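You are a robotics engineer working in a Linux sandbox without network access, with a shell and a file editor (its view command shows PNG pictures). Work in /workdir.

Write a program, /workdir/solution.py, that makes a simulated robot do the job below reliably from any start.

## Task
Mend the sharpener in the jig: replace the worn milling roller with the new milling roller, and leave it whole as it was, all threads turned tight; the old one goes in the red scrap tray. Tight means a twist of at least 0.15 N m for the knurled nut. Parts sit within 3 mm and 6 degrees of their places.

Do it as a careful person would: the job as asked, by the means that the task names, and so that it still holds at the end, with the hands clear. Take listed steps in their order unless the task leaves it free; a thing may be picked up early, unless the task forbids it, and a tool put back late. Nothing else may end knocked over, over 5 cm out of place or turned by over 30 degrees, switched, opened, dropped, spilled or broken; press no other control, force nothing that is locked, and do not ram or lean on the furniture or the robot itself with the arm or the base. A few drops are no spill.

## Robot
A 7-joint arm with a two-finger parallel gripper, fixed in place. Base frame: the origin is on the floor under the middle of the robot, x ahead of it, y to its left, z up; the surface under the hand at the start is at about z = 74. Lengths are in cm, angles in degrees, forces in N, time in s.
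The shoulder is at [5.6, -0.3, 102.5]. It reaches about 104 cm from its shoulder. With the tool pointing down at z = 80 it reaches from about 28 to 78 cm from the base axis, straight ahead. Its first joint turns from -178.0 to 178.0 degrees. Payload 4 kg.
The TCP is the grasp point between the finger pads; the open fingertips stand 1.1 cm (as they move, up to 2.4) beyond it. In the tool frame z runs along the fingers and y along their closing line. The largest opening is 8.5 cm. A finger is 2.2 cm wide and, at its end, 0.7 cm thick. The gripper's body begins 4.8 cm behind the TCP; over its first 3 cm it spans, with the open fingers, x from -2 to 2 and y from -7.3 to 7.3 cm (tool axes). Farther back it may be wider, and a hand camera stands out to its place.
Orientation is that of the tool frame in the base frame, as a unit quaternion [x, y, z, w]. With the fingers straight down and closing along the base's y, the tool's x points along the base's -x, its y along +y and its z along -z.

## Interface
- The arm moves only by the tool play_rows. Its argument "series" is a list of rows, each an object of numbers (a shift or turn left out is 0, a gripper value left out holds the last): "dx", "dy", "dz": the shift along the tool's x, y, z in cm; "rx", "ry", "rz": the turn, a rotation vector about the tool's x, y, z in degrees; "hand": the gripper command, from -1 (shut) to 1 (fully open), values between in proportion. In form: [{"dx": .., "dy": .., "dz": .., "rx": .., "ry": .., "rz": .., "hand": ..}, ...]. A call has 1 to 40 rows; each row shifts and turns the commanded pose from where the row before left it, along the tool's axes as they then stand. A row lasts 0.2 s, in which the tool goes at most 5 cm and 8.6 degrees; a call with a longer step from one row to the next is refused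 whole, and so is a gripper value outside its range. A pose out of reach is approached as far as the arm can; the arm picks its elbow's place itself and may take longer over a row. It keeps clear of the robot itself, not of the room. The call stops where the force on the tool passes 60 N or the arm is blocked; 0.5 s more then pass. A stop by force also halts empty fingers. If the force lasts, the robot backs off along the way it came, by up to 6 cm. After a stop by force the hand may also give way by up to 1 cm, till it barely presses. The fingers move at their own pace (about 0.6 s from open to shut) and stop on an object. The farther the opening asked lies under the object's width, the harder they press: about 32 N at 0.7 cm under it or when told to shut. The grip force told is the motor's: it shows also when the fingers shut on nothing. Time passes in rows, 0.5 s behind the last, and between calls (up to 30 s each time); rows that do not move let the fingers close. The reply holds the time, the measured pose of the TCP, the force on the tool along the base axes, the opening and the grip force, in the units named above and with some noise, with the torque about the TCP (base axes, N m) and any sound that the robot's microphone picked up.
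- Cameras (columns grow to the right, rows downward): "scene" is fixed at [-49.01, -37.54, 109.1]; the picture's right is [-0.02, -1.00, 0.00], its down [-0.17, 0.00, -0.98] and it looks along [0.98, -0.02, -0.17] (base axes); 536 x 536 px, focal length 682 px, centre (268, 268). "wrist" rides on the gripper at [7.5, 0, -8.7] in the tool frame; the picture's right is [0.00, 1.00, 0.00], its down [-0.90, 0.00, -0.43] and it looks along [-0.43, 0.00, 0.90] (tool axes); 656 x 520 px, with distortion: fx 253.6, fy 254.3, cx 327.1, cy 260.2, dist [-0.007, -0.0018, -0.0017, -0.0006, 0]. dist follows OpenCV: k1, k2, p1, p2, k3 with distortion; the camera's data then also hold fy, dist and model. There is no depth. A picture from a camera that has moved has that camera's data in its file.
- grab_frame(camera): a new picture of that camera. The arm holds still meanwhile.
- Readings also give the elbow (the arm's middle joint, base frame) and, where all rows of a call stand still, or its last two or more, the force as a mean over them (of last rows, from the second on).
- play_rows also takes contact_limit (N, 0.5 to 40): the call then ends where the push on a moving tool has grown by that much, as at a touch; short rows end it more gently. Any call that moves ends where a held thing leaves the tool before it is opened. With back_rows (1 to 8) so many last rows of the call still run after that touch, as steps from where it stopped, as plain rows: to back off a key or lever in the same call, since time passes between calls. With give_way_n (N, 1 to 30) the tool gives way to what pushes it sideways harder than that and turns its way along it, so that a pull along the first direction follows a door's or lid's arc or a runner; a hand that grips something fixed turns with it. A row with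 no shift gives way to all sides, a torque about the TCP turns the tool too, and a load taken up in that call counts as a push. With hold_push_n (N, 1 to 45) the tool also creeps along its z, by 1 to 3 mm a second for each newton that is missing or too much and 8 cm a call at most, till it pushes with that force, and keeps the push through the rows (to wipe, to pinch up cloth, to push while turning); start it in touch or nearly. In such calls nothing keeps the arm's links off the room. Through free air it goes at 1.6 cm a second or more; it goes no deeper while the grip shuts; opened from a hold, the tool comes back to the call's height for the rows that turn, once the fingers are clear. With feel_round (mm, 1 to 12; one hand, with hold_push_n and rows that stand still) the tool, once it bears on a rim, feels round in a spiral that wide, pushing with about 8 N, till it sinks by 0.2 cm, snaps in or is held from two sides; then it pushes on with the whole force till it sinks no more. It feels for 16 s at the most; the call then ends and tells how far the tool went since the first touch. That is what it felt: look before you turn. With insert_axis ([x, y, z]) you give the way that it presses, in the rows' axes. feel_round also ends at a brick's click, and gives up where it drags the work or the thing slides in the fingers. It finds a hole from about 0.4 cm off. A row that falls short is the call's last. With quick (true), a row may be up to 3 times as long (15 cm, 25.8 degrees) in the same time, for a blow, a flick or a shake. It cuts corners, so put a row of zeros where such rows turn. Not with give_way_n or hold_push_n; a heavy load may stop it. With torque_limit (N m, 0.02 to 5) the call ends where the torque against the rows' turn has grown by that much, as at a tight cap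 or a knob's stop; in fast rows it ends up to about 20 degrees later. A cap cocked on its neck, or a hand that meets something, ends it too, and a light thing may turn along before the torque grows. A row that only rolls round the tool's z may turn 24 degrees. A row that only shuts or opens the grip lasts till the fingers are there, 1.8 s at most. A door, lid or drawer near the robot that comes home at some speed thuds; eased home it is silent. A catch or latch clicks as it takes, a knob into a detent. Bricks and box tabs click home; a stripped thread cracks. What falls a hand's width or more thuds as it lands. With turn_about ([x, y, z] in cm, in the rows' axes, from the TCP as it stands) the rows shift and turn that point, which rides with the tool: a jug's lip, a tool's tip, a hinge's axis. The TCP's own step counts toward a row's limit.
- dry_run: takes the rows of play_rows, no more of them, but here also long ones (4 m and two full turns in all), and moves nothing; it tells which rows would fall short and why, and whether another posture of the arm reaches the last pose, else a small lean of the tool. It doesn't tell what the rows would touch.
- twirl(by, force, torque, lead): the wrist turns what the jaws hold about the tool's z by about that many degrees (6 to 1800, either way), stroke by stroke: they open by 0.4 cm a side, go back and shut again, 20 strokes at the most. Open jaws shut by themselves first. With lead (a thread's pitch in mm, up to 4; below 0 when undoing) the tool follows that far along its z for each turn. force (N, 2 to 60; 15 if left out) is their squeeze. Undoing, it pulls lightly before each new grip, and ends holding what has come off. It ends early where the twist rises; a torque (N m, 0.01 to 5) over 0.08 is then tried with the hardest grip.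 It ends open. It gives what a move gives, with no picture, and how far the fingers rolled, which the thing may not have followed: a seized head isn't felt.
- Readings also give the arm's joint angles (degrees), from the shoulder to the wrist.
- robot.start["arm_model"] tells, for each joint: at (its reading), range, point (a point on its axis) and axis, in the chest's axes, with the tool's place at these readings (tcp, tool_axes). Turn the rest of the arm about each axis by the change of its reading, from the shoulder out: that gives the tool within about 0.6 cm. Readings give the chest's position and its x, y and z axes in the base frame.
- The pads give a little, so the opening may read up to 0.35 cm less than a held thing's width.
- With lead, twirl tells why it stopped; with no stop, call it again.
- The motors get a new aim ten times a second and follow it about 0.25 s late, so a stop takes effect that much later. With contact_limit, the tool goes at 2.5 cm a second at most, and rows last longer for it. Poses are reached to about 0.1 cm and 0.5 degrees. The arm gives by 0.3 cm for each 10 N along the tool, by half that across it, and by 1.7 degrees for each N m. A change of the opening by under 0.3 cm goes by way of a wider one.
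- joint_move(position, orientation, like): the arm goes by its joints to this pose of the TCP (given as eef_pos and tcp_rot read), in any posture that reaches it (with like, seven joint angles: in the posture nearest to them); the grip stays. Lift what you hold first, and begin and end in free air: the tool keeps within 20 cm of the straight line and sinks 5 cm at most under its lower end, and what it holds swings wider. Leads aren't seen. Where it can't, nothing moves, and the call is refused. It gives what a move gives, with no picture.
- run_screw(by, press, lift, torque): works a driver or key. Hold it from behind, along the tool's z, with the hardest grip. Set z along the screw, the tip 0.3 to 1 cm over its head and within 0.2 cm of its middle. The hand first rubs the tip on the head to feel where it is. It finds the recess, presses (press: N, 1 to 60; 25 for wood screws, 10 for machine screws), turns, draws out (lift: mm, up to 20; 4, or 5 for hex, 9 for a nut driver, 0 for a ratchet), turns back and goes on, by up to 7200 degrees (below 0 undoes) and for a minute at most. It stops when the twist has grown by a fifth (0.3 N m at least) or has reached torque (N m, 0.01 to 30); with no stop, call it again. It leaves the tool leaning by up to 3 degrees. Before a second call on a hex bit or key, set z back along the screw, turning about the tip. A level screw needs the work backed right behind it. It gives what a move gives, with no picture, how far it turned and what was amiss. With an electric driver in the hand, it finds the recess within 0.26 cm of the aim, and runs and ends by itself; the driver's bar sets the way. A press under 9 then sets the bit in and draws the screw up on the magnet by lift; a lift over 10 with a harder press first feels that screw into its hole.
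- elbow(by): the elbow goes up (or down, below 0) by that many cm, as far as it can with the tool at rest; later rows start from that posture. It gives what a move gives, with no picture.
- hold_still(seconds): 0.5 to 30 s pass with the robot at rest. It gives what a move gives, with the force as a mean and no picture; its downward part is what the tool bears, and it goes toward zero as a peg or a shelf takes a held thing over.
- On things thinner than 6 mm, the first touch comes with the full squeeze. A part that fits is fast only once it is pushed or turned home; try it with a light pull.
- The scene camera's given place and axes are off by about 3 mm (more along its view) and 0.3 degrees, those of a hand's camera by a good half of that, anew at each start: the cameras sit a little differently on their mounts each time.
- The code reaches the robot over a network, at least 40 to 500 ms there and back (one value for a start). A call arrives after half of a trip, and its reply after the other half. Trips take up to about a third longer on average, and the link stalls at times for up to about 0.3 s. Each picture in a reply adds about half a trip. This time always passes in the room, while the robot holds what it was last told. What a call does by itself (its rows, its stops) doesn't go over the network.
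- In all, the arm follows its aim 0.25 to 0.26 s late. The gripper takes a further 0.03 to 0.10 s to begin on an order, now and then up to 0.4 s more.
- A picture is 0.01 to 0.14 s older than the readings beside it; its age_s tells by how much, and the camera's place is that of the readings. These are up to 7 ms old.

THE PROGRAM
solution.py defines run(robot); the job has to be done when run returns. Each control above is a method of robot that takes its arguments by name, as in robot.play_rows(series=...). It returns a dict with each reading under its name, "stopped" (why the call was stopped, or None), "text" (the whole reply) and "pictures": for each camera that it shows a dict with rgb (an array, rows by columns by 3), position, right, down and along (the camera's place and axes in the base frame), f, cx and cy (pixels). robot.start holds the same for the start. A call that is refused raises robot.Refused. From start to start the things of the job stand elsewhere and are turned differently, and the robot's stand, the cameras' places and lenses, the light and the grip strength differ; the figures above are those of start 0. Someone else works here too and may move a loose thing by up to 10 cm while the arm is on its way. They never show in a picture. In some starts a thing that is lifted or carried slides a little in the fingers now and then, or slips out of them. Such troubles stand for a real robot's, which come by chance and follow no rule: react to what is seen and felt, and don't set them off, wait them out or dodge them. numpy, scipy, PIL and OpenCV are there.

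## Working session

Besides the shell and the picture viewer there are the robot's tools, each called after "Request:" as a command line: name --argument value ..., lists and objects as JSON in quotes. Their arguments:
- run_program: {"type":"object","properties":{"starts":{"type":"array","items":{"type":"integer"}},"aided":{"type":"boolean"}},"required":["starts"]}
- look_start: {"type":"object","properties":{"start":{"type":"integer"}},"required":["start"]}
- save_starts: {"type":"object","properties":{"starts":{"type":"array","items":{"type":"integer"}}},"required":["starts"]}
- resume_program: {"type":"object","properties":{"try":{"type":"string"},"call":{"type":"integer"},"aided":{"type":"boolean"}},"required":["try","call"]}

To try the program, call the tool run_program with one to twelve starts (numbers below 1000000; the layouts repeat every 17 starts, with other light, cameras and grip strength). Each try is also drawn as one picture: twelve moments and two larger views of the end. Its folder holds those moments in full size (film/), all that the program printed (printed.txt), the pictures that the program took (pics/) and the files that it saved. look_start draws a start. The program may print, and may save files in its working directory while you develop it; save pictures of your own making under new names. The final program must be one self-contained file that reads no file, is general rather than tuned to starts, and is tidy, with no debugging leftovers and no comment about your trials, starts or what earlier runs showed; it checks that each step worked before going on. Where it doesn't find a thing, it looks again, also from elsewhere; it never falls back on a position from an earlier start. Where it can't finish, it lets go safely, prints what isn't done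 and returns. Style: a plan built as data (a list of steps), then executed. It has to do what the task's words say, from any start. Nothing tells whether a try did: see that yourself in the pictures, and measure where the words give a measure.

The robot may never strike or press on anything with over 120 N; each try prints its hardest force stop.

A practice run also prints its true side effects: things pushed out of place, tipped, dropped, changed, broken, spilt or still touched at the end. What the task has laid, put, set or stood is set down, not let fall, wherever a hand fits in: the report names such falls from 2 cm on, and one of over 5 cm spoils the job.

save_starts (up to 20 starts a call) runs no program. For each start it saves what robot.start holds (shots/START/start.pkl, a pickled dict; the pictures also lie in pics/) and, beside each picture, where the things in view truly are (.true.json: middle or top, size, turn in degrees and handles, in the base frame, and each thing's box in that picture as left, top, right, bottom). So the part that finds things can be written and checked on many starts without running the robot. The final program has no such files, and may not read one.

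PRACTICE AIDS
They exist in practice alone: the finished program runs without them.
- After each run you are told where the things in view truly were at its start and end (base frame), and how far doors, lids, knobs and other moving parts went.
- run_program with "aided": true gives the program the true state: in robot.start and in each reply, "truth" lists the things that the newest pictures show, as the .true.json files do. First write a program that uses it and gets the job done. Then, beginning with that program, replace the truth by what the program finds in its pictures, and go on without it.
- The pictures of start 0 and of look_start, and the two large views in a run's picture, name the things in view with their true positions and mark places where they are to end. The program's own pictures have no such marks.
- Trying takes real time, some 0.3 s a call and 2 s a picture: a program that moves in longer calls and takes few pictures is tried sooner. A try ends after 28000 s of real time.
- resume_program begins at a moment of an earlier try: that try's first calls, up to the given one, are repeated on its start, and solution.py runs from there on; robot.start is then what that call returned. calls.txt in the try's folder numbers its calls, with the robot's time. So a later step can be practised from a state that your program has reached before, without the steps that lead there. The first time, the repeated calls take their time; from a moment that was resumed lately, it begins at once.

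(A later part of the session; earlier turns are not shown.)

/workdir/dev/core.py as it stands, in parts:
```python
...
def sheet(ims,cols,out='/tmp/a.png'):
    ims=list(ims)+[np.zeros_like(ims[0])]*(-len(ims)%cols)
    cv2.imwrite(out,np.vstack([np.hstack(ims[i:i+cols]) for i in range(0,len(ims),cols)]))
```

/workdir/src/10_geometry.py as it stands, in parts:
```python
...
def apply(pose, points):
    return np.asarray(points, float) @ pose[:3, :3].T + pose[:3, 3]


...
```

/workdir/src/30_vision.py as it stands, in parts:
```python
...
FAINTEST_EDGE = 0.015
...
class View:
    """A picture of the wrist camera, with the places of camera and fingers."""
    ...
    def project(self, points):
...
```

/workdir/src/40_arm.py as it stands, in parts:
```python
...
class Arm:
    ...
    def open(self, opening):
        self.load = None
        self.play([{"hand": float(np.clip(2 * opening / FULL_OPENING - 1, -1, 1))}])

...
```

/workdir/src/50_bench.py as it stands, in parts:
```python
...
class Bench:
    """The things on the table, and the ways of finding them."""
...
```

```bash
cd /workdir; cat > dev/replay.py <<'EOF'
exec(open('/workdir/dev/core.py').read())
def shots(run):
    f=open(f'/workdir/runs/{run}/shots.bin','rb')
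    while True:
        try: s=pickle.load(f)
        except EOFError: return
        yield s
def view_of(s):
    pic=dict(s['pic']); pic['rgb']=cv2.imdecode(pic.pop('png'),1)
    return View(pic,s['mount'],s['correction'],s['reading']['width'])
class Stub:
    def __init__(s,n): s.start=pickle.load(open(f'/workdir/shots/{n}/start.pkl','rb'))
    def dry_run(s,**k): return {}
def bench_of(s,n=0):
    b=Bench(Stub(n)); b.arm.mount=s['mount']; b.arm.correction=s['correction']; b.arm.reading=s['reading']; b.arm.aim=b.arm.pose; b.table=s['table']
    for k,(p,m,h) in s['things'].items():
        t=b.things[k]; t.pose,t.mounted,t.home=p,m,h
    if s['held']: b.held=b.things[s['held']]; b.hold=s['hold']
    return b
EOF
cat > dev/t7.py <<'EOF'
exec(open('/workdir/dev/replay.py').read())
ims=[]
for n in (3,4,5,6,9,11):
    S=[s for s in shots(f'015_start{n}') if s['cam']=='wrist' and s['reading']['eef_pos'][2]>104]
    s=S[-1]; v=view_of(s); b=bench_of(s,n)
    im=v.picture['rgb'][:,:,::-1].copy()
    slope=np.hypot(v.dx,v.dy).max(2)
    im[slope>3*FAINTEST_EDGE]=(0,0,255)
    for x in range(-28,29,4):
        for y in range(-22,3,4):
            u=v.project(apply(b.jig.pose,[[x,y,0]]))[0]; cv2.circle(im,tuple(map(int,u)),2,(0,255,0),-1)
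    ims.append(im)
sheet(ims,3)
EOF
python dev/t7.py
```

```text
(no output)
```

View /tmp/a.png

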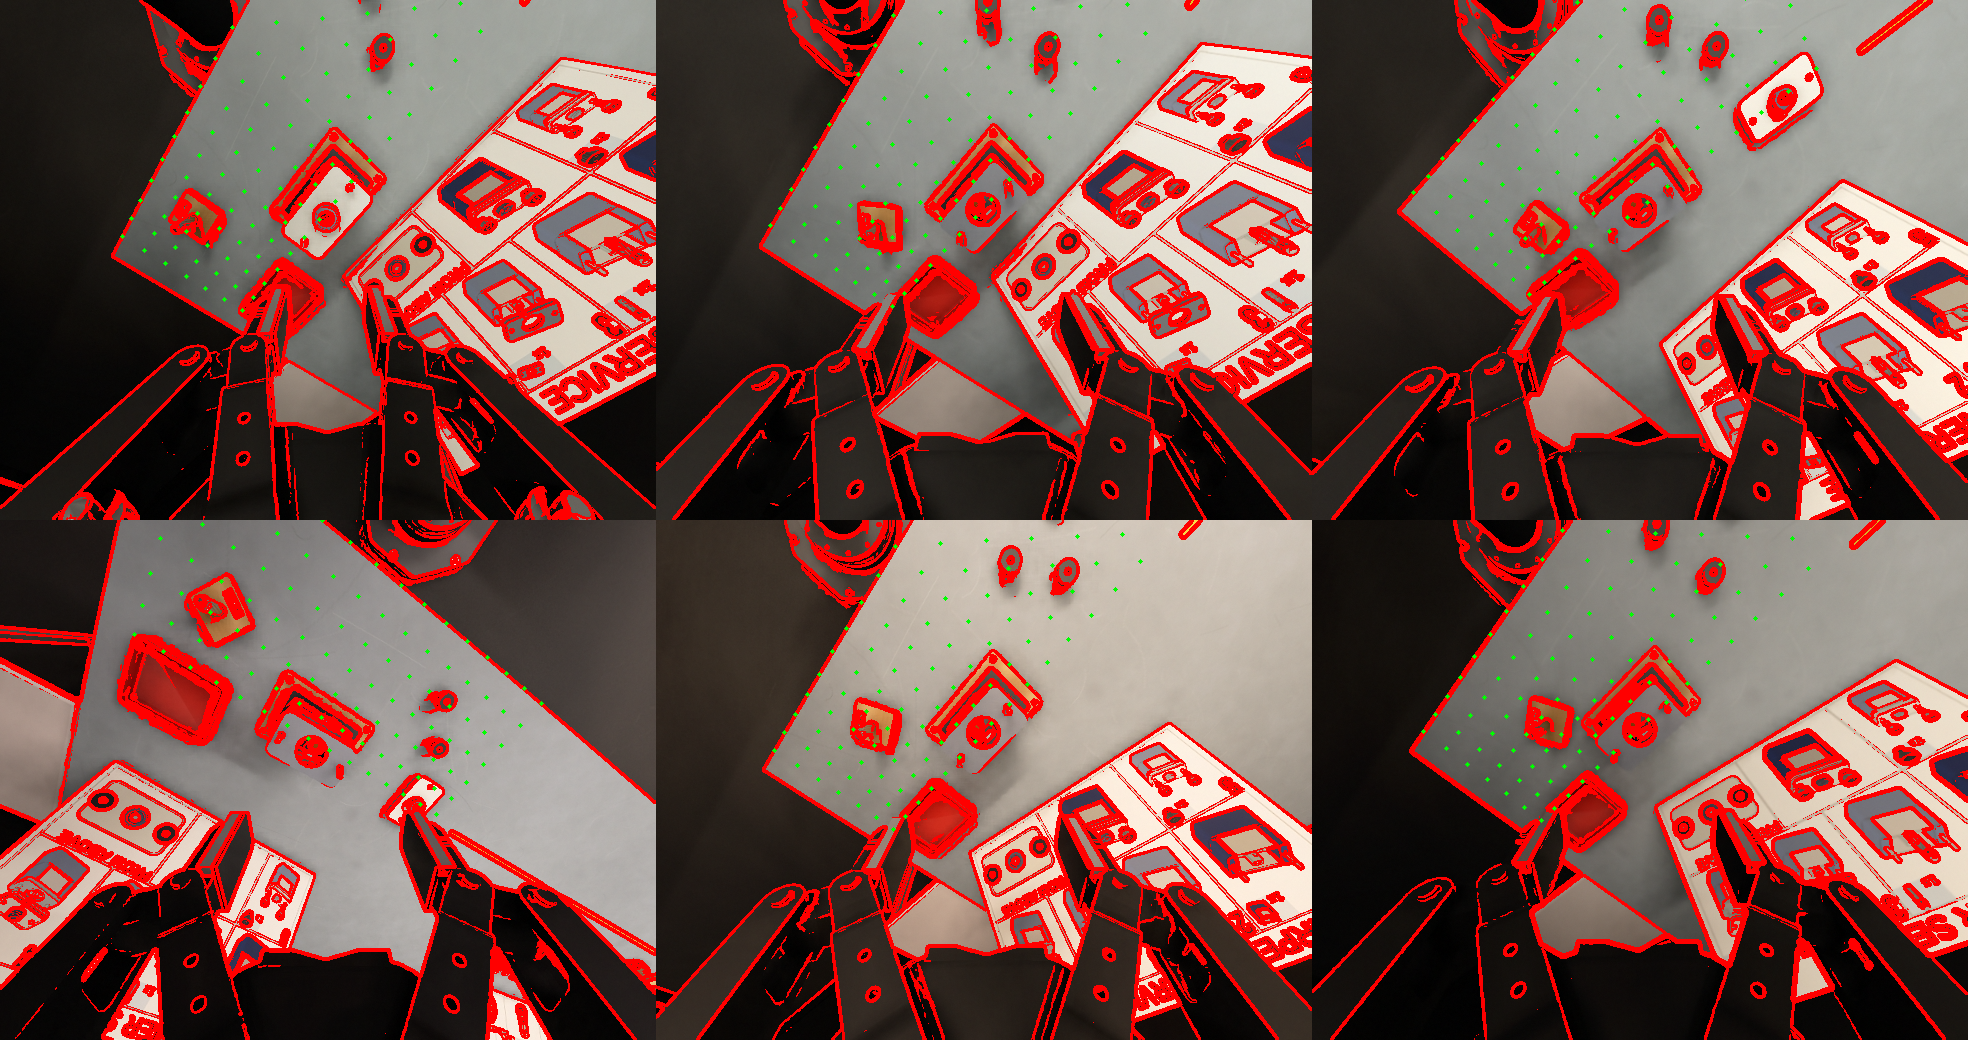

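```bash
cd /workdir; cat runs/015_start8/printed.txt | cut -c1-200; grep -v '      \. ' runs/015_start8/log.txt | cut -c1-200 | awk '/put the worn roller in the tray/{f=1} f' | head -130
```

```text
put on the top: the top doesn't go down to its place
put on the top: the top can't be set down as it is held
put on the top: the top can't be set down as it is held
put on the top: the top can't be set down as it is held
put on the top: the top can't be set down as it is held
put on the top: the top can't be set down as it is held
clear the hand: the top can't be set down as it is held
clear the hand: the top can't be set down as it is held
clear the hand: the top can't be set down as it is held
clear the hand: the top can't be set down as it is held
clear the hand: the top can't be set down as it is held
clear the hand: the top can't be set down as it is held
Not done: put on the top; screw on the first nut; screw on the second nut; see that the worn roller is still in the tray
 255  546.7  ===== put the worn roller in the tray
 259  553.4    rate scrap tray 2 views 1 guesses [0.76] [ 26.23 -74.15  73.99] t0.0 y45.0 tone [0.57 0.27] ERR [ 0.03  0.05 -0.06] true tilt 0 dyaw -0.0
 259  553.4   recognise scrap tray True cpu 0.1
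 263  560.1   examine [ 36.12 -55.73  73.99] t0.0 y-134.6 in jig [-0.03 -0.03] corr [ 0.05  0.01 -0.15] [ 0.18  0.01 -0.12] ERR [0.02 0.07 0.04] true tilt 0 dyaw 0.4 {'body': 0.71, 'worn r': 0.85}
 265  560.1   plan worn roller 3 goals [ 34.8  -54.2   87.31] lean 30 twist 9 cpu 1.2
 265  560.1   PICK worn roller
 277  581.2    push False short by [-0.08  0.02 -0.13]
 277  581.2   PUT worn roller [ 26.23 -74.15  74.39] t0.0 y45.0
 282  594.5    grip worn roller moved [-0.66 -0.   -0.44] tip 9.7 support 0.55 ERR [0.26 0.25 0.01] true tilt 1
 291  605.1     push True short by [-0.    0.1   0.67]
 291  605.1    SEATED worn roller after 1 pushes; off [-0.    0.1   0.02]
 298  617.3    rate scrap tray 2 views 1 guesses [0.74] [ 26.18 -74.19  73.99] t0.0 y45.0 tone [0.58 0.26] ERR [-0.02  0.11 -0.06] true tilt 0 dyaw -0.0
 298  617.3   recognise scrap tray True cpu 0.1
 302  623.3    rate worn roller 2 views 1 guesses [0.44] [ 25.76 -74.75  74.61] t13.7 y-121.9 tone [0.79 0.24] ERR [0.26 0.61 0.12] true tilt 0
 302  623.3    rate worn roller 2 views 10 guesses [0.91 0.89 0.87 0.61 0.5  0.48 0.45 0.41 0.26] [ 25.74 -74.72  74.39] t0.0 y-0.6 tone [0.82 0.25] ERR [ 0.04 -0.02 -0.01] true tilt 0
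 302  623.3   recognise worn roller True cpu 1.8
 302  623.3  ===== put in the new roller
 308  635.8   examine [ 36.09 -55.7   73.99] t0.0 y-134.8 in jig [-0.04 -0.05] corr [ 0.05  0.01 -0.15] [ 0.18  0.01 -0.12] ERR [-0.01  0.1   0.04] true tilt 0 dyaw 0.2 {'body': 0.71}
 312  642.5    rate roller holder 2 views 1 guesses [0.9] [ 17.58 -52.37  73.99] t0.0 y47.4 tone [0.35 1.03] ERR [-0.02  0.13 -0.01] true tilt 0 dyaw 0.4
 312  642.5   recognise roller holder True cpu 0.1
 315  647.5    rate new roller 2 views 1 guesses [0.8] [ 17.58 -52.41  75.39] t0.0 y49.0 tone [0.15 0.86] ERR [-0.02  0.09 -0.01] true tilt 0
 315  647.5   recognise new roller True cpu 0.1
 315  647.5   plan new roller 1 goals [ 17.58 -52.41  82.26] lean 0 twist -148 cpu 0.0
 315  647.5   PICK new roller
 320  661.1    rate new roller 3 views 1 guesses [0.74] [ 17.57 -52.45  75.39] t0.0 y105.0 tone [0.17 0.72] ERR [-0.03  0.05 -0.01] true tilt 0
 327  672.1    push False short by [ 0.01 -0.06  0.09]
 327  672.1   PUT new roller [ 35.31 -54.92  80.69] t0.0 y-134.8
 331  680.0    grip new roller moved [-0.04  0.04 -0.03] tip 0.0 support 0.66 ERR [ 0.01  0.1  -0.06] true tilt 1
 340  698.1     push True short by [-0.05 -0.09  0.67]
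 340  698.1    SEATED new roller after 1 pushes; off [-0.05 -0.09  0.02]
 347  709.2    rate new roller 2 views 1 guesses [0.52] [ 35.11 -54.96  80.69] t0.0 y136.3 tone [0.06 0.57] ERR [-0.19  0.04 -0.01] true tilt 0
 347  709.2    rate new roller 2 views 10 guesses [0.51 0.42 0.4  0.37] [ 37.51 -56.38  79.42] t7.5 y0.5 tone [0.06 0.79] ERR [ 1.83 -1.42 -1.3 ] true tilt 0
 347  709.2   recognise new roller True cpu 2.6
 347  709.2  ===== put on the ring gear
 353  722.7   examine [ 36.09 -55.7   73.99] t0.0 y-134.7 in jig [-0.04 -0.03] corr [ 0.05  0.01 -0.15] [ 0.18  0.01 -0.12] ERR [-0.01  0.1   0.04] true tilt 0 dyaw 0.3 {'body': 0.72, 'new ro': 0.66}
 357  730.1    rate ring gear 2 views 1 guesses [0.87] [ 14.86 -65.58  73.99] t0.0 y-134.6 tone [0.04 0.93] ERR [-0.04  0.12 -0.01] true tilt 0 dyaw 0.4
 357  730.1   recognise ring gear True cpu 0.1
 357  730.1   plan ring gear 1 goals [ 14.86 -65.58  76.07] lean 0 twist 128 cpu 0.0
 357  730.1   PICK ring gear
 361  742.5    rate ring gear 3 views 1 guesses [0.85] [ 14.85 -65.61  73.99] t0.0 y-134.6 tone [0.04 0.85] ERR [-0.05  0.09 -0.01] true tilt 0 dyaw 0.4
 370  755.3    push False short by [-0.11  0.14 -0.15]
 370  755.3   PUT ring gear [ 36.09 -55.7   84.89] t0.0 y-134.7
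 374  762.5    grip ring gear moved [-0.07  0.06 -0.07] tip 0.2 support 0.73 ERR [-0.05  0.   -0.01] true tilt 0 dyaw 0.4
 386  780.0     push True short by [ 0.05 -0.07  2.73]
 395  794.5     push True short by [ 0.07 -0.07  0.76]
 395  794.5    SEATED ring gear after 2 pushes; off [ 0.02 -0.08  0.11]
 402  805.5    rate ring gear 2 views 1 guesses [0.87] [ 36.1  -55.68  84.93] t0.6 y-134.7 tone [0.04 0.75] ERR [-0.01  0.02  0.03] true tilt 0 dyaw 0.3
 402  805.5   recognise ring gear True cpu 0.1
 402  805.5  ===== put on the top
 408  816.0   examine [ 36.09 -55.68  73.99] t0.0 y-134.6 in jig [-0.06 -0.02] corr [ 0.05  0.01 -0.15] [ 0.18  0.01 -0.12] ERR [-0.01  0.12  0.04] true tilt 0 dyaw 0.4 {'body': 0.62, 'ring g': 0.87, 
 412  823.4    rate top 2 views 1 guesses [0.95] [ 47.26 -27.29  73.99] t0.0 y-135.2 tone [0.   1.04] ERR [-0.04  0.11 -0.01] true tilt 0 dyaw -0.2
 412  823.4   recognise top True cpu 0.1
 412  823.4   plan top 1 goals [ 47.26 -27.29  76.13] lean 0 twist -102 cpu 0.0
 412  823.4   PICK top
 417  835.4    rate top 3 views 1 guesses [0.91] [ 47.26 -27.31  73.99] t0.0 y-135.2 tone [0.   1.04] ERR [-0.04  0.09 -0.01] true tilt 0 dyaw -0.2
 426  848.3    push False short by [-0.09 -0.04  0.12]
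 426  848.3   PUT top [ 36.09 -55.68  85.69] t0.0 y-134.6
 430  856.4    grip top moved [-0.    0.06 -0.04] tip 0.5 support 0.83 ERR [ 0.06  0.12 -0.08] true tilt 0 dyaw 0.4
 438  868.9     push True short by [ 0.02 -0.03  1.87]
 445  877.9     push True short by [-0.04  0.02  1.87]
 450  884.5     push True short by [ 0.02 -0.01  1.87]
 455  890.9     push True short by [-0.07  0.01  1.87]
 460  897.6     push True short by [-0.06 -0.12  1.86]
 465  904.5     push True short by [ 0.05 -0.1   1.87]
 470  911.1     push True short by [-0.03 -0.07  1.87]
 475  917.8     push True short by [ 0.   -0.14  1.88]
 480  925.5     push True short by [-0.01 -0.03  1.88]
 485  932.4     push True short by [-0.14 -0.16  1.87]
 490  940.3     push True short by [-0.05 -0.05  1.89]
 495  947.2     push True short by [-0.11 -0.02  1.87]
 502  957.7     push True short by [-0.13 -0.12  1.89]
 507  965.0     push True short by [0.04 0.05 1.87]
 512  972.6     push True short by [-0.1  -0.04  1.89]
 517  979.7     push True short by [-0.06 -0.    1.93]
 522  986.8     push True short by [-0.07  0.11  1.88]
 529  997.3     push True short by [0.12 0.1  1.91]
 534 1004.8     push True short by [0.   0.14 1.88]
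 545 1022.3     push True short by [ 0.1  -0.03  1.91]
 550 1029.6     push True short by [0.16 0.08 1.91]
 561 1045.6     push True short by [-0.1  -0.03  1.89]
 566 1053.5     push True short by [ 0.   -0.01  1.94]
 569 1058.0    !! seat Trouble("the top doesn't go down to its place")
 572 1063.6   push False short by [-0.1  -0.05 -0.04]
 572 1063.6   PUT top None
 572 1063.6   !! put Trouble("the top can't be set down as it is held")
 574 1066.4   push False short by [-0.1  -0.05 -0.04]
 574 1066.4   PUT top None
 574 1066.4   !! put Trouble("the top can't be set down as it is held")
 576 1069.2   push False short by [-0.1  -0.05 -0.04]
 576 1069.2   PUT top None
 576 1069.2   !! put Trouble("the top can't be set down as it is held")
 578 1072.1   push False short by [-0.1  -0.05 -0.04]
 578 1072.1   PUT top None
 578 1072.1   !! put Trouble("the top can't be set down as it is held")
 580 1074.9   push False short by [-0.1  -0.05 -0.04]
 580 1074.9   PUT top None
 580 1074.9   !! put Trouble("the top can't be set down as it is held")
 580 1074.9  ===== clear the hand
 582 1077.7   push False short by [-0.1  -0.05 -0.04]
 582 1077.7   PUT top None
 582 1077.7   !! put Trouble("the top can't be set down as it is held")
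 584 1080.5   push False short by [-0.1  -0.05 -0.04]
 584 1080.5   PUT top None
 584 1080.5   !! put Trouble("the top can't be set down as it is held")
 586 1083.4   push False short by [-0.1  -0.05 -0.04]
 586 1083.4   PUT top None
 586 1083.4   !! put Trouble("the top can't be set down as it is held")
 588 1086.3   push False short by [-0.1  -0.05 -0.04]
 588 1086.3   PUT top None
 588 1086.3   !! put Trouble("the top can't be set down as it is held")
 590 1089.1   push False short by [-0.1  -0.05 -0.04]
 590 1089.1   PUT top None
 590 1089.1   !! put Trouble("the top can't be set down as it is held")
 592 1091.8   push False short by [-0.1  -0.05 -0.04]
 592 1091.8   PUT top None
 592 1091.8   !! put Trouble("the top can't be set down as it is held")
 592 1091.8  END cpu 41
```

```bash
cd /workdir; cat runs/015_start0/printed.txt | cut -c1-200; grep -v '      \. ' runs/015_start0/log.txt | cut -c1-200 | awk '/take off the top/{f=1} f' | head -130
```

```text
take off the ring gear: the ring gear can't be gripped where it lies
take off the ring gear: the ring gear can't be gripped where it lies
put on the ring gear: the part slipped out of the fingers
ew_on
    if arm.roll(-STROKE, PITCH, torque_limit=SNUG) and tighten(bench, nut) > TIGHT_ENOUGH:
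                                                       ~~~~~~~^^^^^^^^^^^^
  File "solution.py", line 1430, in g
    if after: after(r, *a, **k)
              ~~~~~^^^^^^^^^^^^
  File "solution.py", line 1450, in <lambda>
    _wrap(_G, 'tighten', lambda r, b, nut: _log('TIGHTEN', nut.name, '%.3f' % r, 'j7 %.0f' % b.arm.last_joint))
                                                                                             ^^^^^^^^^^^^^^^^
AttributeError: 'Arm' object has no attribute 'last_joint'

 178  378.9  ===== take off the top
 184  389.0   examine [ 39.54 -38.28  73.99] t0.0 y-134.8 in jig [0.1  0.09] corr [ 0.07  0.05 -0.34] [-0.04  0.04 -0.05] ERR [-0.06 -0.08  0.04] true tilt 0 dyaw 0.2 {'body': 0.5, 'top': 0.85, 'ring 
 184  389.0   plan top 4 goals [ 39.54 -38.28  87.83] lean 0 twist 94 cpu 0.0
 184  389.0   PICK top
 194  404.1    push False short by [ 0.01 -0.06  0.02]
 194  404.1   PUT top [ 57.88 -22.53  73.99] t0.0 y-134.8
 199  417.4    grip top moved [0.04 0.01 0.  ] tip 0.1 support 0.83 ERR [-0.01 -0.01 -0.02] true tilt 0 dyaw 0.4
 207  426.8     push True short by [ 0.   -0.01  0.66]
 207  426.8    SEATED top after 1 pushes; off [ 0.   -0.01  0.01]
 214  437.2    rate top 2 views 1 guesses [0.95] [ 57.86 -22.59  73.99] t0.0 y-134.6 tone [0.   1.28] ERR [-0.04  0.01 -0.01] true tilt 0 dyaw 0.4
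 214  437.2   recognise top True cpu 0.1
 214  437.2  ===== take off the ring gear
 220  448.3   examine [ 39.5  -38.24  73.99] t0.0 y-134.8 in jig [0.11 0.03] corr [ 0.07  0.05 -0.34] [-0.04  0.04 -0.05] ERR [-0.1  -0.04  0.04] true tilt 0 dyaw 0.2 {'body': 0.5, 'ring g': 0.81}
 440  448.3   plan ring gear 0 goals None cpu 4.1
 660  448.3   plan ring gear 0 goals None cpu 3.9
 666  487.7   examine [ 39.52 -38.23  73.99] t0.0 y-134.7 in jig [0.1  0.03] corr [ 0.07  0.05 -0.34] [-0.04  0.04 -0.05] ERR [-0.08 -0.03  0.04] true tilt 0 dyaw 0.3 {'body': 0.51, 'ring g': 0.81}
 886  487.7   plan ring gear 0 goals None cpu 3.9
1106  487.7   plan ring gear 0 goals None cpu 3.9
1112  526.8   examine [ 39.51 -38.23  73.99] t0.0 y-134.6 in jig [0.1  0.02] corr [ 0.07  0.05 -0.34] [-0.04  0.04 -0.05] ERR [-0.09 -0.03  0.04] true tilt 0 dyaw 0.4 {'body': 0.56, 'ring g': 0.75}
1112  526.8   plan ring gear 4 goals [ 39.51 -38.23  86.97] lean 0 twist 94 cpu 0.0
1112  526.8   PICK ring gear
1122  542.1    push False short by [-0.01  0.    0.02]
1122  542.1   PUT ring gear [50.79 -9.83 73.99] t0.0 y-134.8
1127  556.2    grip ring gear moved [ 0.05  0.01 -0.  ] tip 0.1 support 0.78 ERR [-0.03 -0.04  0.01] true tilt 0 dyaw 0.4
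1134  565.0     push True short by [-0.01 -0.04  0.66]
1134  565.0    SEATED ring gear after 1 pushes; off [-0.01 -0.04  0.01]
1141  574.7    rate ring gear 2 views 1 guesses [0.76] [50.74 -9.87 73.99] t0.0 y-135.0 tone [-0.03  0.93] ERR [-0.06  0.03 -0.01] true tilt 0 dyaw -0.0
1141  574.7   recognise ring gear True cpu 0.1
1141  574.7  ===== find the worn roller
1145  581.3   examine [ 39.55 -38.18  73.99] t0.0 y-134.5 in jig [0.01 0.  ] corr [ 0.07  0.05 -0.34] [-0.04  0.04 -0.05] ERR [-0.05  0.02  0.04] true tilt 0 dyaw 0.5 {'body': 0.68}
1145  581.3   rate worn roller 2 views 2 guesses [0.79] [ 38.71 -37.46  80.69] t0.0 y-131.2 tone [0.65 0.23] ERR [-0.09  0.04 -0.01] true tilt 0
1145  581.3  ===== put the worn roller in the tray
1149  587.8    rate scrap tray 2 views 1 guesses [0.71] [ 29.68 -56.5   73.99] t0.0 y45.0 tone [0.51 0.27] ERR [-0.02  0.1  -0.06] true tilt 0 dyaw 0.0
1149  587.8    rate scrap tray 2 views 4 guesses [0.71 0.7  0.7  0.28] [ 29.68 -56.5   73.99] t0.0 y45.0 tone [0.51 0.27] ERR [-0.02  0.1  -0.06] true tilt 0 dyaw 0.0
1149  587.8   recognise scrap tray True cpu 1.4
1153  595.4   examine [ 39.56 -38.19  73.99] t0.0 y-134.5 in jig [0.04 0.01] corr [ 0.07  0.05 -0.34] [-0.04  0.04 -0.05] ERR [-0.04  0.01  0.04] true tilt 0 dyaw 0.5 {'body': 0.72, 'worn r': 0.77}
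1153  595.4   plan worn roller 3 goals [ 38.77 -37.42  87.56] lean 0 twist 121 cpu 0.0
1153  595.4   PICK worn roller
1162  610.4    push False short by [-0.08  0.03  0.01]
1162  610.4   PUT worn roller [ 29.68 -56.5   74.39] t0.0 y45.0
1166  627.7    grip worn roller moved [-0.08 -0.01  0.23] tip 0.4 support 0.69 ERR [ 0.04 -0.01 -0.05] true tilt 0
1174  636.4     push True short by [-0.04  0.04  0.63]
1174  636.4    SEATED worn roller after 1 pushes; off [-0.04  0.04 -0.02]
1181  647.1    rate scrap tray 2 views 1 guesses [0.73] [ 29.68 -56.51  73.99] t0.0 y45.1 tone [0.52 0.25] ERR [-0.02  0.09 -0.06] true tilt 0 dyaw 0.1
1181  647.1   recognise scrap tray True cpu 0.1
1185  652.4    rate worn roller 2 views 1 guesses [0.79] [ 29.57 -56.39  74.39] t0.0 y47.6 tone [0.79 0.24] ERR [-0.03  0.01 -0.01] true tilt 0
1185  652.4   recognise worn roller True cpu 0.1
1185  652.4  ===== put in the new roller
1191  661.9   examine [ 39.56 -38.18  73.99] t0.0 y-134.6 in jig [0.03 0.  ] corr [ 0.07  0.05 -0.34] [-0.04  0.04 -0.05] ERR [-0.04  0.02  0.04] true tilt 0 dyaw 0.4 {'body': 0.7}
1195  668.5    rate roller holder 2 views 1 guesses [0.96] [ 18.76 -51.44  73.99] t0.0 y40.8 tone [0.34 0.96] ERR [-0.04  0.06 -0.01] true tilt 0 dyaw 0.8
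1195  668.5   recognise roller holder True cpu 0.1
1198  673.0    rate new roller 2 views 1 guesses [0.7] [ 18.77 -51.47  75.39] t0.0 y41.2 tone [0.11 0.74] ERR [-0.03  0.03 -0.01] true tilt 0
1198  673.0    rate new roller 2 views 10 guesses [0.7  0.67 0.67 0.54 0.47 0.4  0.35 0.31 0.24 0.17] [ 18.88 -51.52  74.94] t1.9 y-0.0 tone [0.13 0.72] ERR [ 0.    0.04 -0.47] true tilt 0
1198  673.0   recognise new roller True cpu 2.1
1198  673.0   plan new roller 1 goals [ 18.7  -51.38  81.8 ] lean 2 twist -142 cpu 0.0
1198  673.0   PICK new roller
1202  687.1    rate new roller 3 views 1 guesses [0.68] [ 18.79 -51.46  75.39] t0.0 y141.7 tone [0.12 0.7 ] ERR [-0.01  0.04 -0.01] true tilt 0
1208  696.4    push False short by [0.05 0.01 0.12]
1208  696.4   PUT new roller [ 38.78 -37.41  80.69] t0.0 y-134.6
1212  709.8    grip new roller moved [-0.03  0.03 -0.01] tip 0.1 support 0.71 ERR [ 0.03 -0.02  0.06] true tilt 1
1220  725.7     push True short by [0.   0.07 0.65]
1220  725.7    SEATED new roller after 1 pushes; off [ 0.    0.07 -0.  ]
1227  736.2    rate new roller 2 views 1 guesses [0.72] [ 38.85 -37.39  80.69] t0.0 y88.8 tone [0.01 0.56] ERR [ 0.05  0.01 -0.01] true tilt 0
1227  736.2    rate new roller 2 views 10 guesses [0.54 0.53 0.47 0.43 0.42 0.4  0.38 0.38] [ 40.   -34.83  81.22] t30.4 y-4.8 tone [0.01 0.56] ERR [0.49 1.29 0.12] true tilt 0
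1227  736.2   recognise new roller True cpu 2.1
1227  736.2  ===== put on the ring gear
1233  748.0   examine [ 39.59 -38.18  73.99] t0.0 y-134.6 in jig [-0.01  0.01] corr [ 0.07  0.05 -0.34] [-0.04  0.04 -0.05] ERR [-0.01  0.02  0.04] true tilt 0 dyaw 0.4 {'body': 0.71, 'new ro': 0.68}
1237  754.7    rate ring gear 2 views 1 guesses [0.76] [50.74 -9.85 73.99] t0.0 y-135.0 tone [-0.03  0.93] ERR [-0.06  0.05 -0.01] true tilt 0 dyaw -0.0
1237  754.7   recognise ring gear True cpu 0.1
1237  754.7   plan ring gear 1 goals [50.74 -9.85 76.07] lean 0 twist -123 cpu 0.0
1237  754.7   PICK ring gear
1241  766.3    rate ring gear 3 views 1 guesses [0.73] [50.75 -9.86 73.99] t0.0 y-135.0 tone [-0.03  0.91] ERR [-0.05  0.04 -0.01] true tilt 0 dyaw -0.0
1245  773.0    !! push Trouble('the part slipped out of the fingers')
1254  788.4   examine [ 39.6  -38.17  73.99] t0.0 y-134.7 in jig [-0.01  0.02] corr [ 0.07  0.05 -0.34] [-0.04  0.04 -0.05] ERR [0.   0.03 0.04] true tilt 0 dyaw 0.3 {'body': 0.69, 'new ro': 0.63}
1258  795.3    rate ring gear 2 views 1 guesses [0.76] [50.78 -9.84 73.99] t0.0 y-135.1 tone [-0.03  0.93] ERR [-0.02 -0.04 -0.01] true tilt 0 dyaw -0.1
1258  795.3   recognise ring gear True cpu 0.1
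1258  795.3   plan ring gear 1 goals [50.78 -9.84 76.07] lean 0 twist -123 cpu 0.0
1258  795.3   PICK ring gear
1263  807.6    rate ring gear 3 views 1 guesses [0.73] [50.78 -9.83 73.99] t0.0 y-135.2 tone [-0.03  0.91] ERR [-0.02 -0.03 -0.01] true tilt 0 dyaw -0.2
1270  817.9    push False short by [ 0.1   0.06 -0.09]
1270  817.9   PUT ring gear [ 39.6  -38.17  84.89] t0.0 y-134.7
1274  825.5    grip ring gear moved [0.02 0.01 0.01] tip 0.2 support 0.83 ERR [-0.02  0.04 -0.02] true tilt 0 dyaw 0.2
1282  836.8     push True short by [-0.01  0.07  2.64]
1287  842.7     push True short by [-0.01  0.08  2.62]
1294  853.8     push True short by [-0.02  0.07  0.66]
1294  853.8    SEATED ring gear after 3 pushes; off [-0.06  0.1   0.01]
1301  863.4    rate ring gear 2 views 1 guesses [0.82] [ 39.52 -38.11  84.87] t0.9 y-134.5 tone [-0.03  0.81] ERR [-0.08 -0.   -0.03] true tilt 0 dyaw 0.5
1301  863.4   recognise ring gear True cpu 0.1
1301  863.4  ===== put on the top
1307  873.4   examine [ 39.55 -38.1   73.99] t0.0 y-134.5 in jig [-0.01 -0.06] corr [ 0.07  0.05 -0.34] [-0.04  0.04 -0.05] ERR [-0.05 -0.    0.04] true tilt 0 dyaw 0.5 {'body': 0.48, 'ring g': 0.84, 
1311  879.7    rate top 2 views 1 guesses [0.94] [ 57.87 -22.55  73.99] t0.0 y-134.5 tone [-0.    1.31] ERR [-0.03  0.05 -0.01] true tilt 0 dyaw 0.5
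1311  879.7   recognise top True cpu 0.1
1311  879.7   plan top 1 goals [ 57.87 -22.55  76.13] lean 0 twist -111 cpu 0.0
1311  879.7   PICK top
1316  894.8    rate top 3 views 1 guesses [0.89] [ 57.87 -22.51  73.99] t0.0 y-134.7 tone [0.   1.29] ERR [-0.03  0.09 -0.01] true tilt 0 dyaw 0.3
1322  904.2    push False short by [0.13 0.04 0.03]
1322  904.2   PUT top [ 39.55 -38.1   85.69] t0.0 y-134.5
1326  911.1    grip top moved [0.02 0.02 0.03] tip 0.2 support 0.79 ERR [ 0.05  0.06 -0.04] true tilt 0 dyaw 0.4
1334  924.5     push True short by [0.07 0.07 0.66]
1334  924.5    SEATED top after 1 pushes; off [0.07 0.07 0.01]
1341  935.0    rate top 2 views 1 guesses [0.84] [ 39.58 -38.06  85.71] t0.7 y-134.8 tone [0.02 1.27] ERR [-0.01  0.03  0.01] true tilt 0 dyaw 0.2
1341  935.0   recognise top True cpu 0.1
1341  935.0  ===== screw on the first nut
1347  944.7   examine [ 39.6  -38.06  73.99] t0.0 y-134.6 in jig [-0.08 -0.04] corr [ 0.07  0.05 -0.34] [-0.04  0.04 -0.05] ERR [0.   0.04 0.04] true tilt 0 dyaw 0.4 {'body': 0.61, 'top': 0.84, 'ring 
1351  952.5    rate first nut 2 views 1 guesses [0.92] [ 46.55 -19.74  73.99] t0.0 y106.1 tone [0.03 0.41] ERR [-0.05 -0.04 -0.01] true tilt 0
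1351  952.5   recognise first nut True cpu 0.1
1351  952.5   plan first nut 1 goals [ 46.55 -19.74  77.76] lean 0 twist 138 cpu 0.0
1351  952.5   PICK first nut
1356  964.1    rate first nut 3 views 1 guesses [0.89] [ 46.56 -19.75  73.99] t0.0 y53.1 tone [0.03 0.37] ERR [-0.04 -0.05 -0.01] true tilt 0
1362  973.5    push False short by [-0.05  0.06 -0.02]
1362  973.5   PUT first nut [ 42.41 -35.21  87.69] t0.0 y-134.6
1366  985.0    grip first nut moved [-0.03  0.    0.01] tip 0.1 support 0.68 ERR [ 0.09  0.05 -0.06] true tilt 0
1372  993.7     push True short by [ 0.03 -0.04  0.58]
1372  993.7    SEATED first nut after 1 pushes; off [ 0.03 -0.04 -0.07]
1378 1003.4    rate first nut 2 views 1 guesses [0.85] [ 42.4  -35.32  87.68] t0.6 y121.0 tone [0.06 0.14] ERR [-0.   -0.01 -0.02] true tilt 0
1378 1003.4   recognise first nut True cpu 0.1
1458 1136.3  !! perform AttributeError("'Arm' object has no attribute 'last_joint'")
1458 1136.3  Traceback (most recent call last):
  File "solution.py", line 1453, in run
    try: _run(_Robot(robot))
         ~~~~^^^^^^^^^^^^^^^
  File "solution.py", line 1376, in run
    while left and perform(bench, *left[0]):
                   ~~~~~~~^^^^^^^^^^^^^^^^^
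  File "solution.py", line 1424, in g
    try: r = f(*a, **k)
             ~^^^^^^^^^
  File "solution.py", line 1366, in perform
    action(bench, *arguments)
    ~~~~~~^^^^^^^^^^^^^^^^^^^
```

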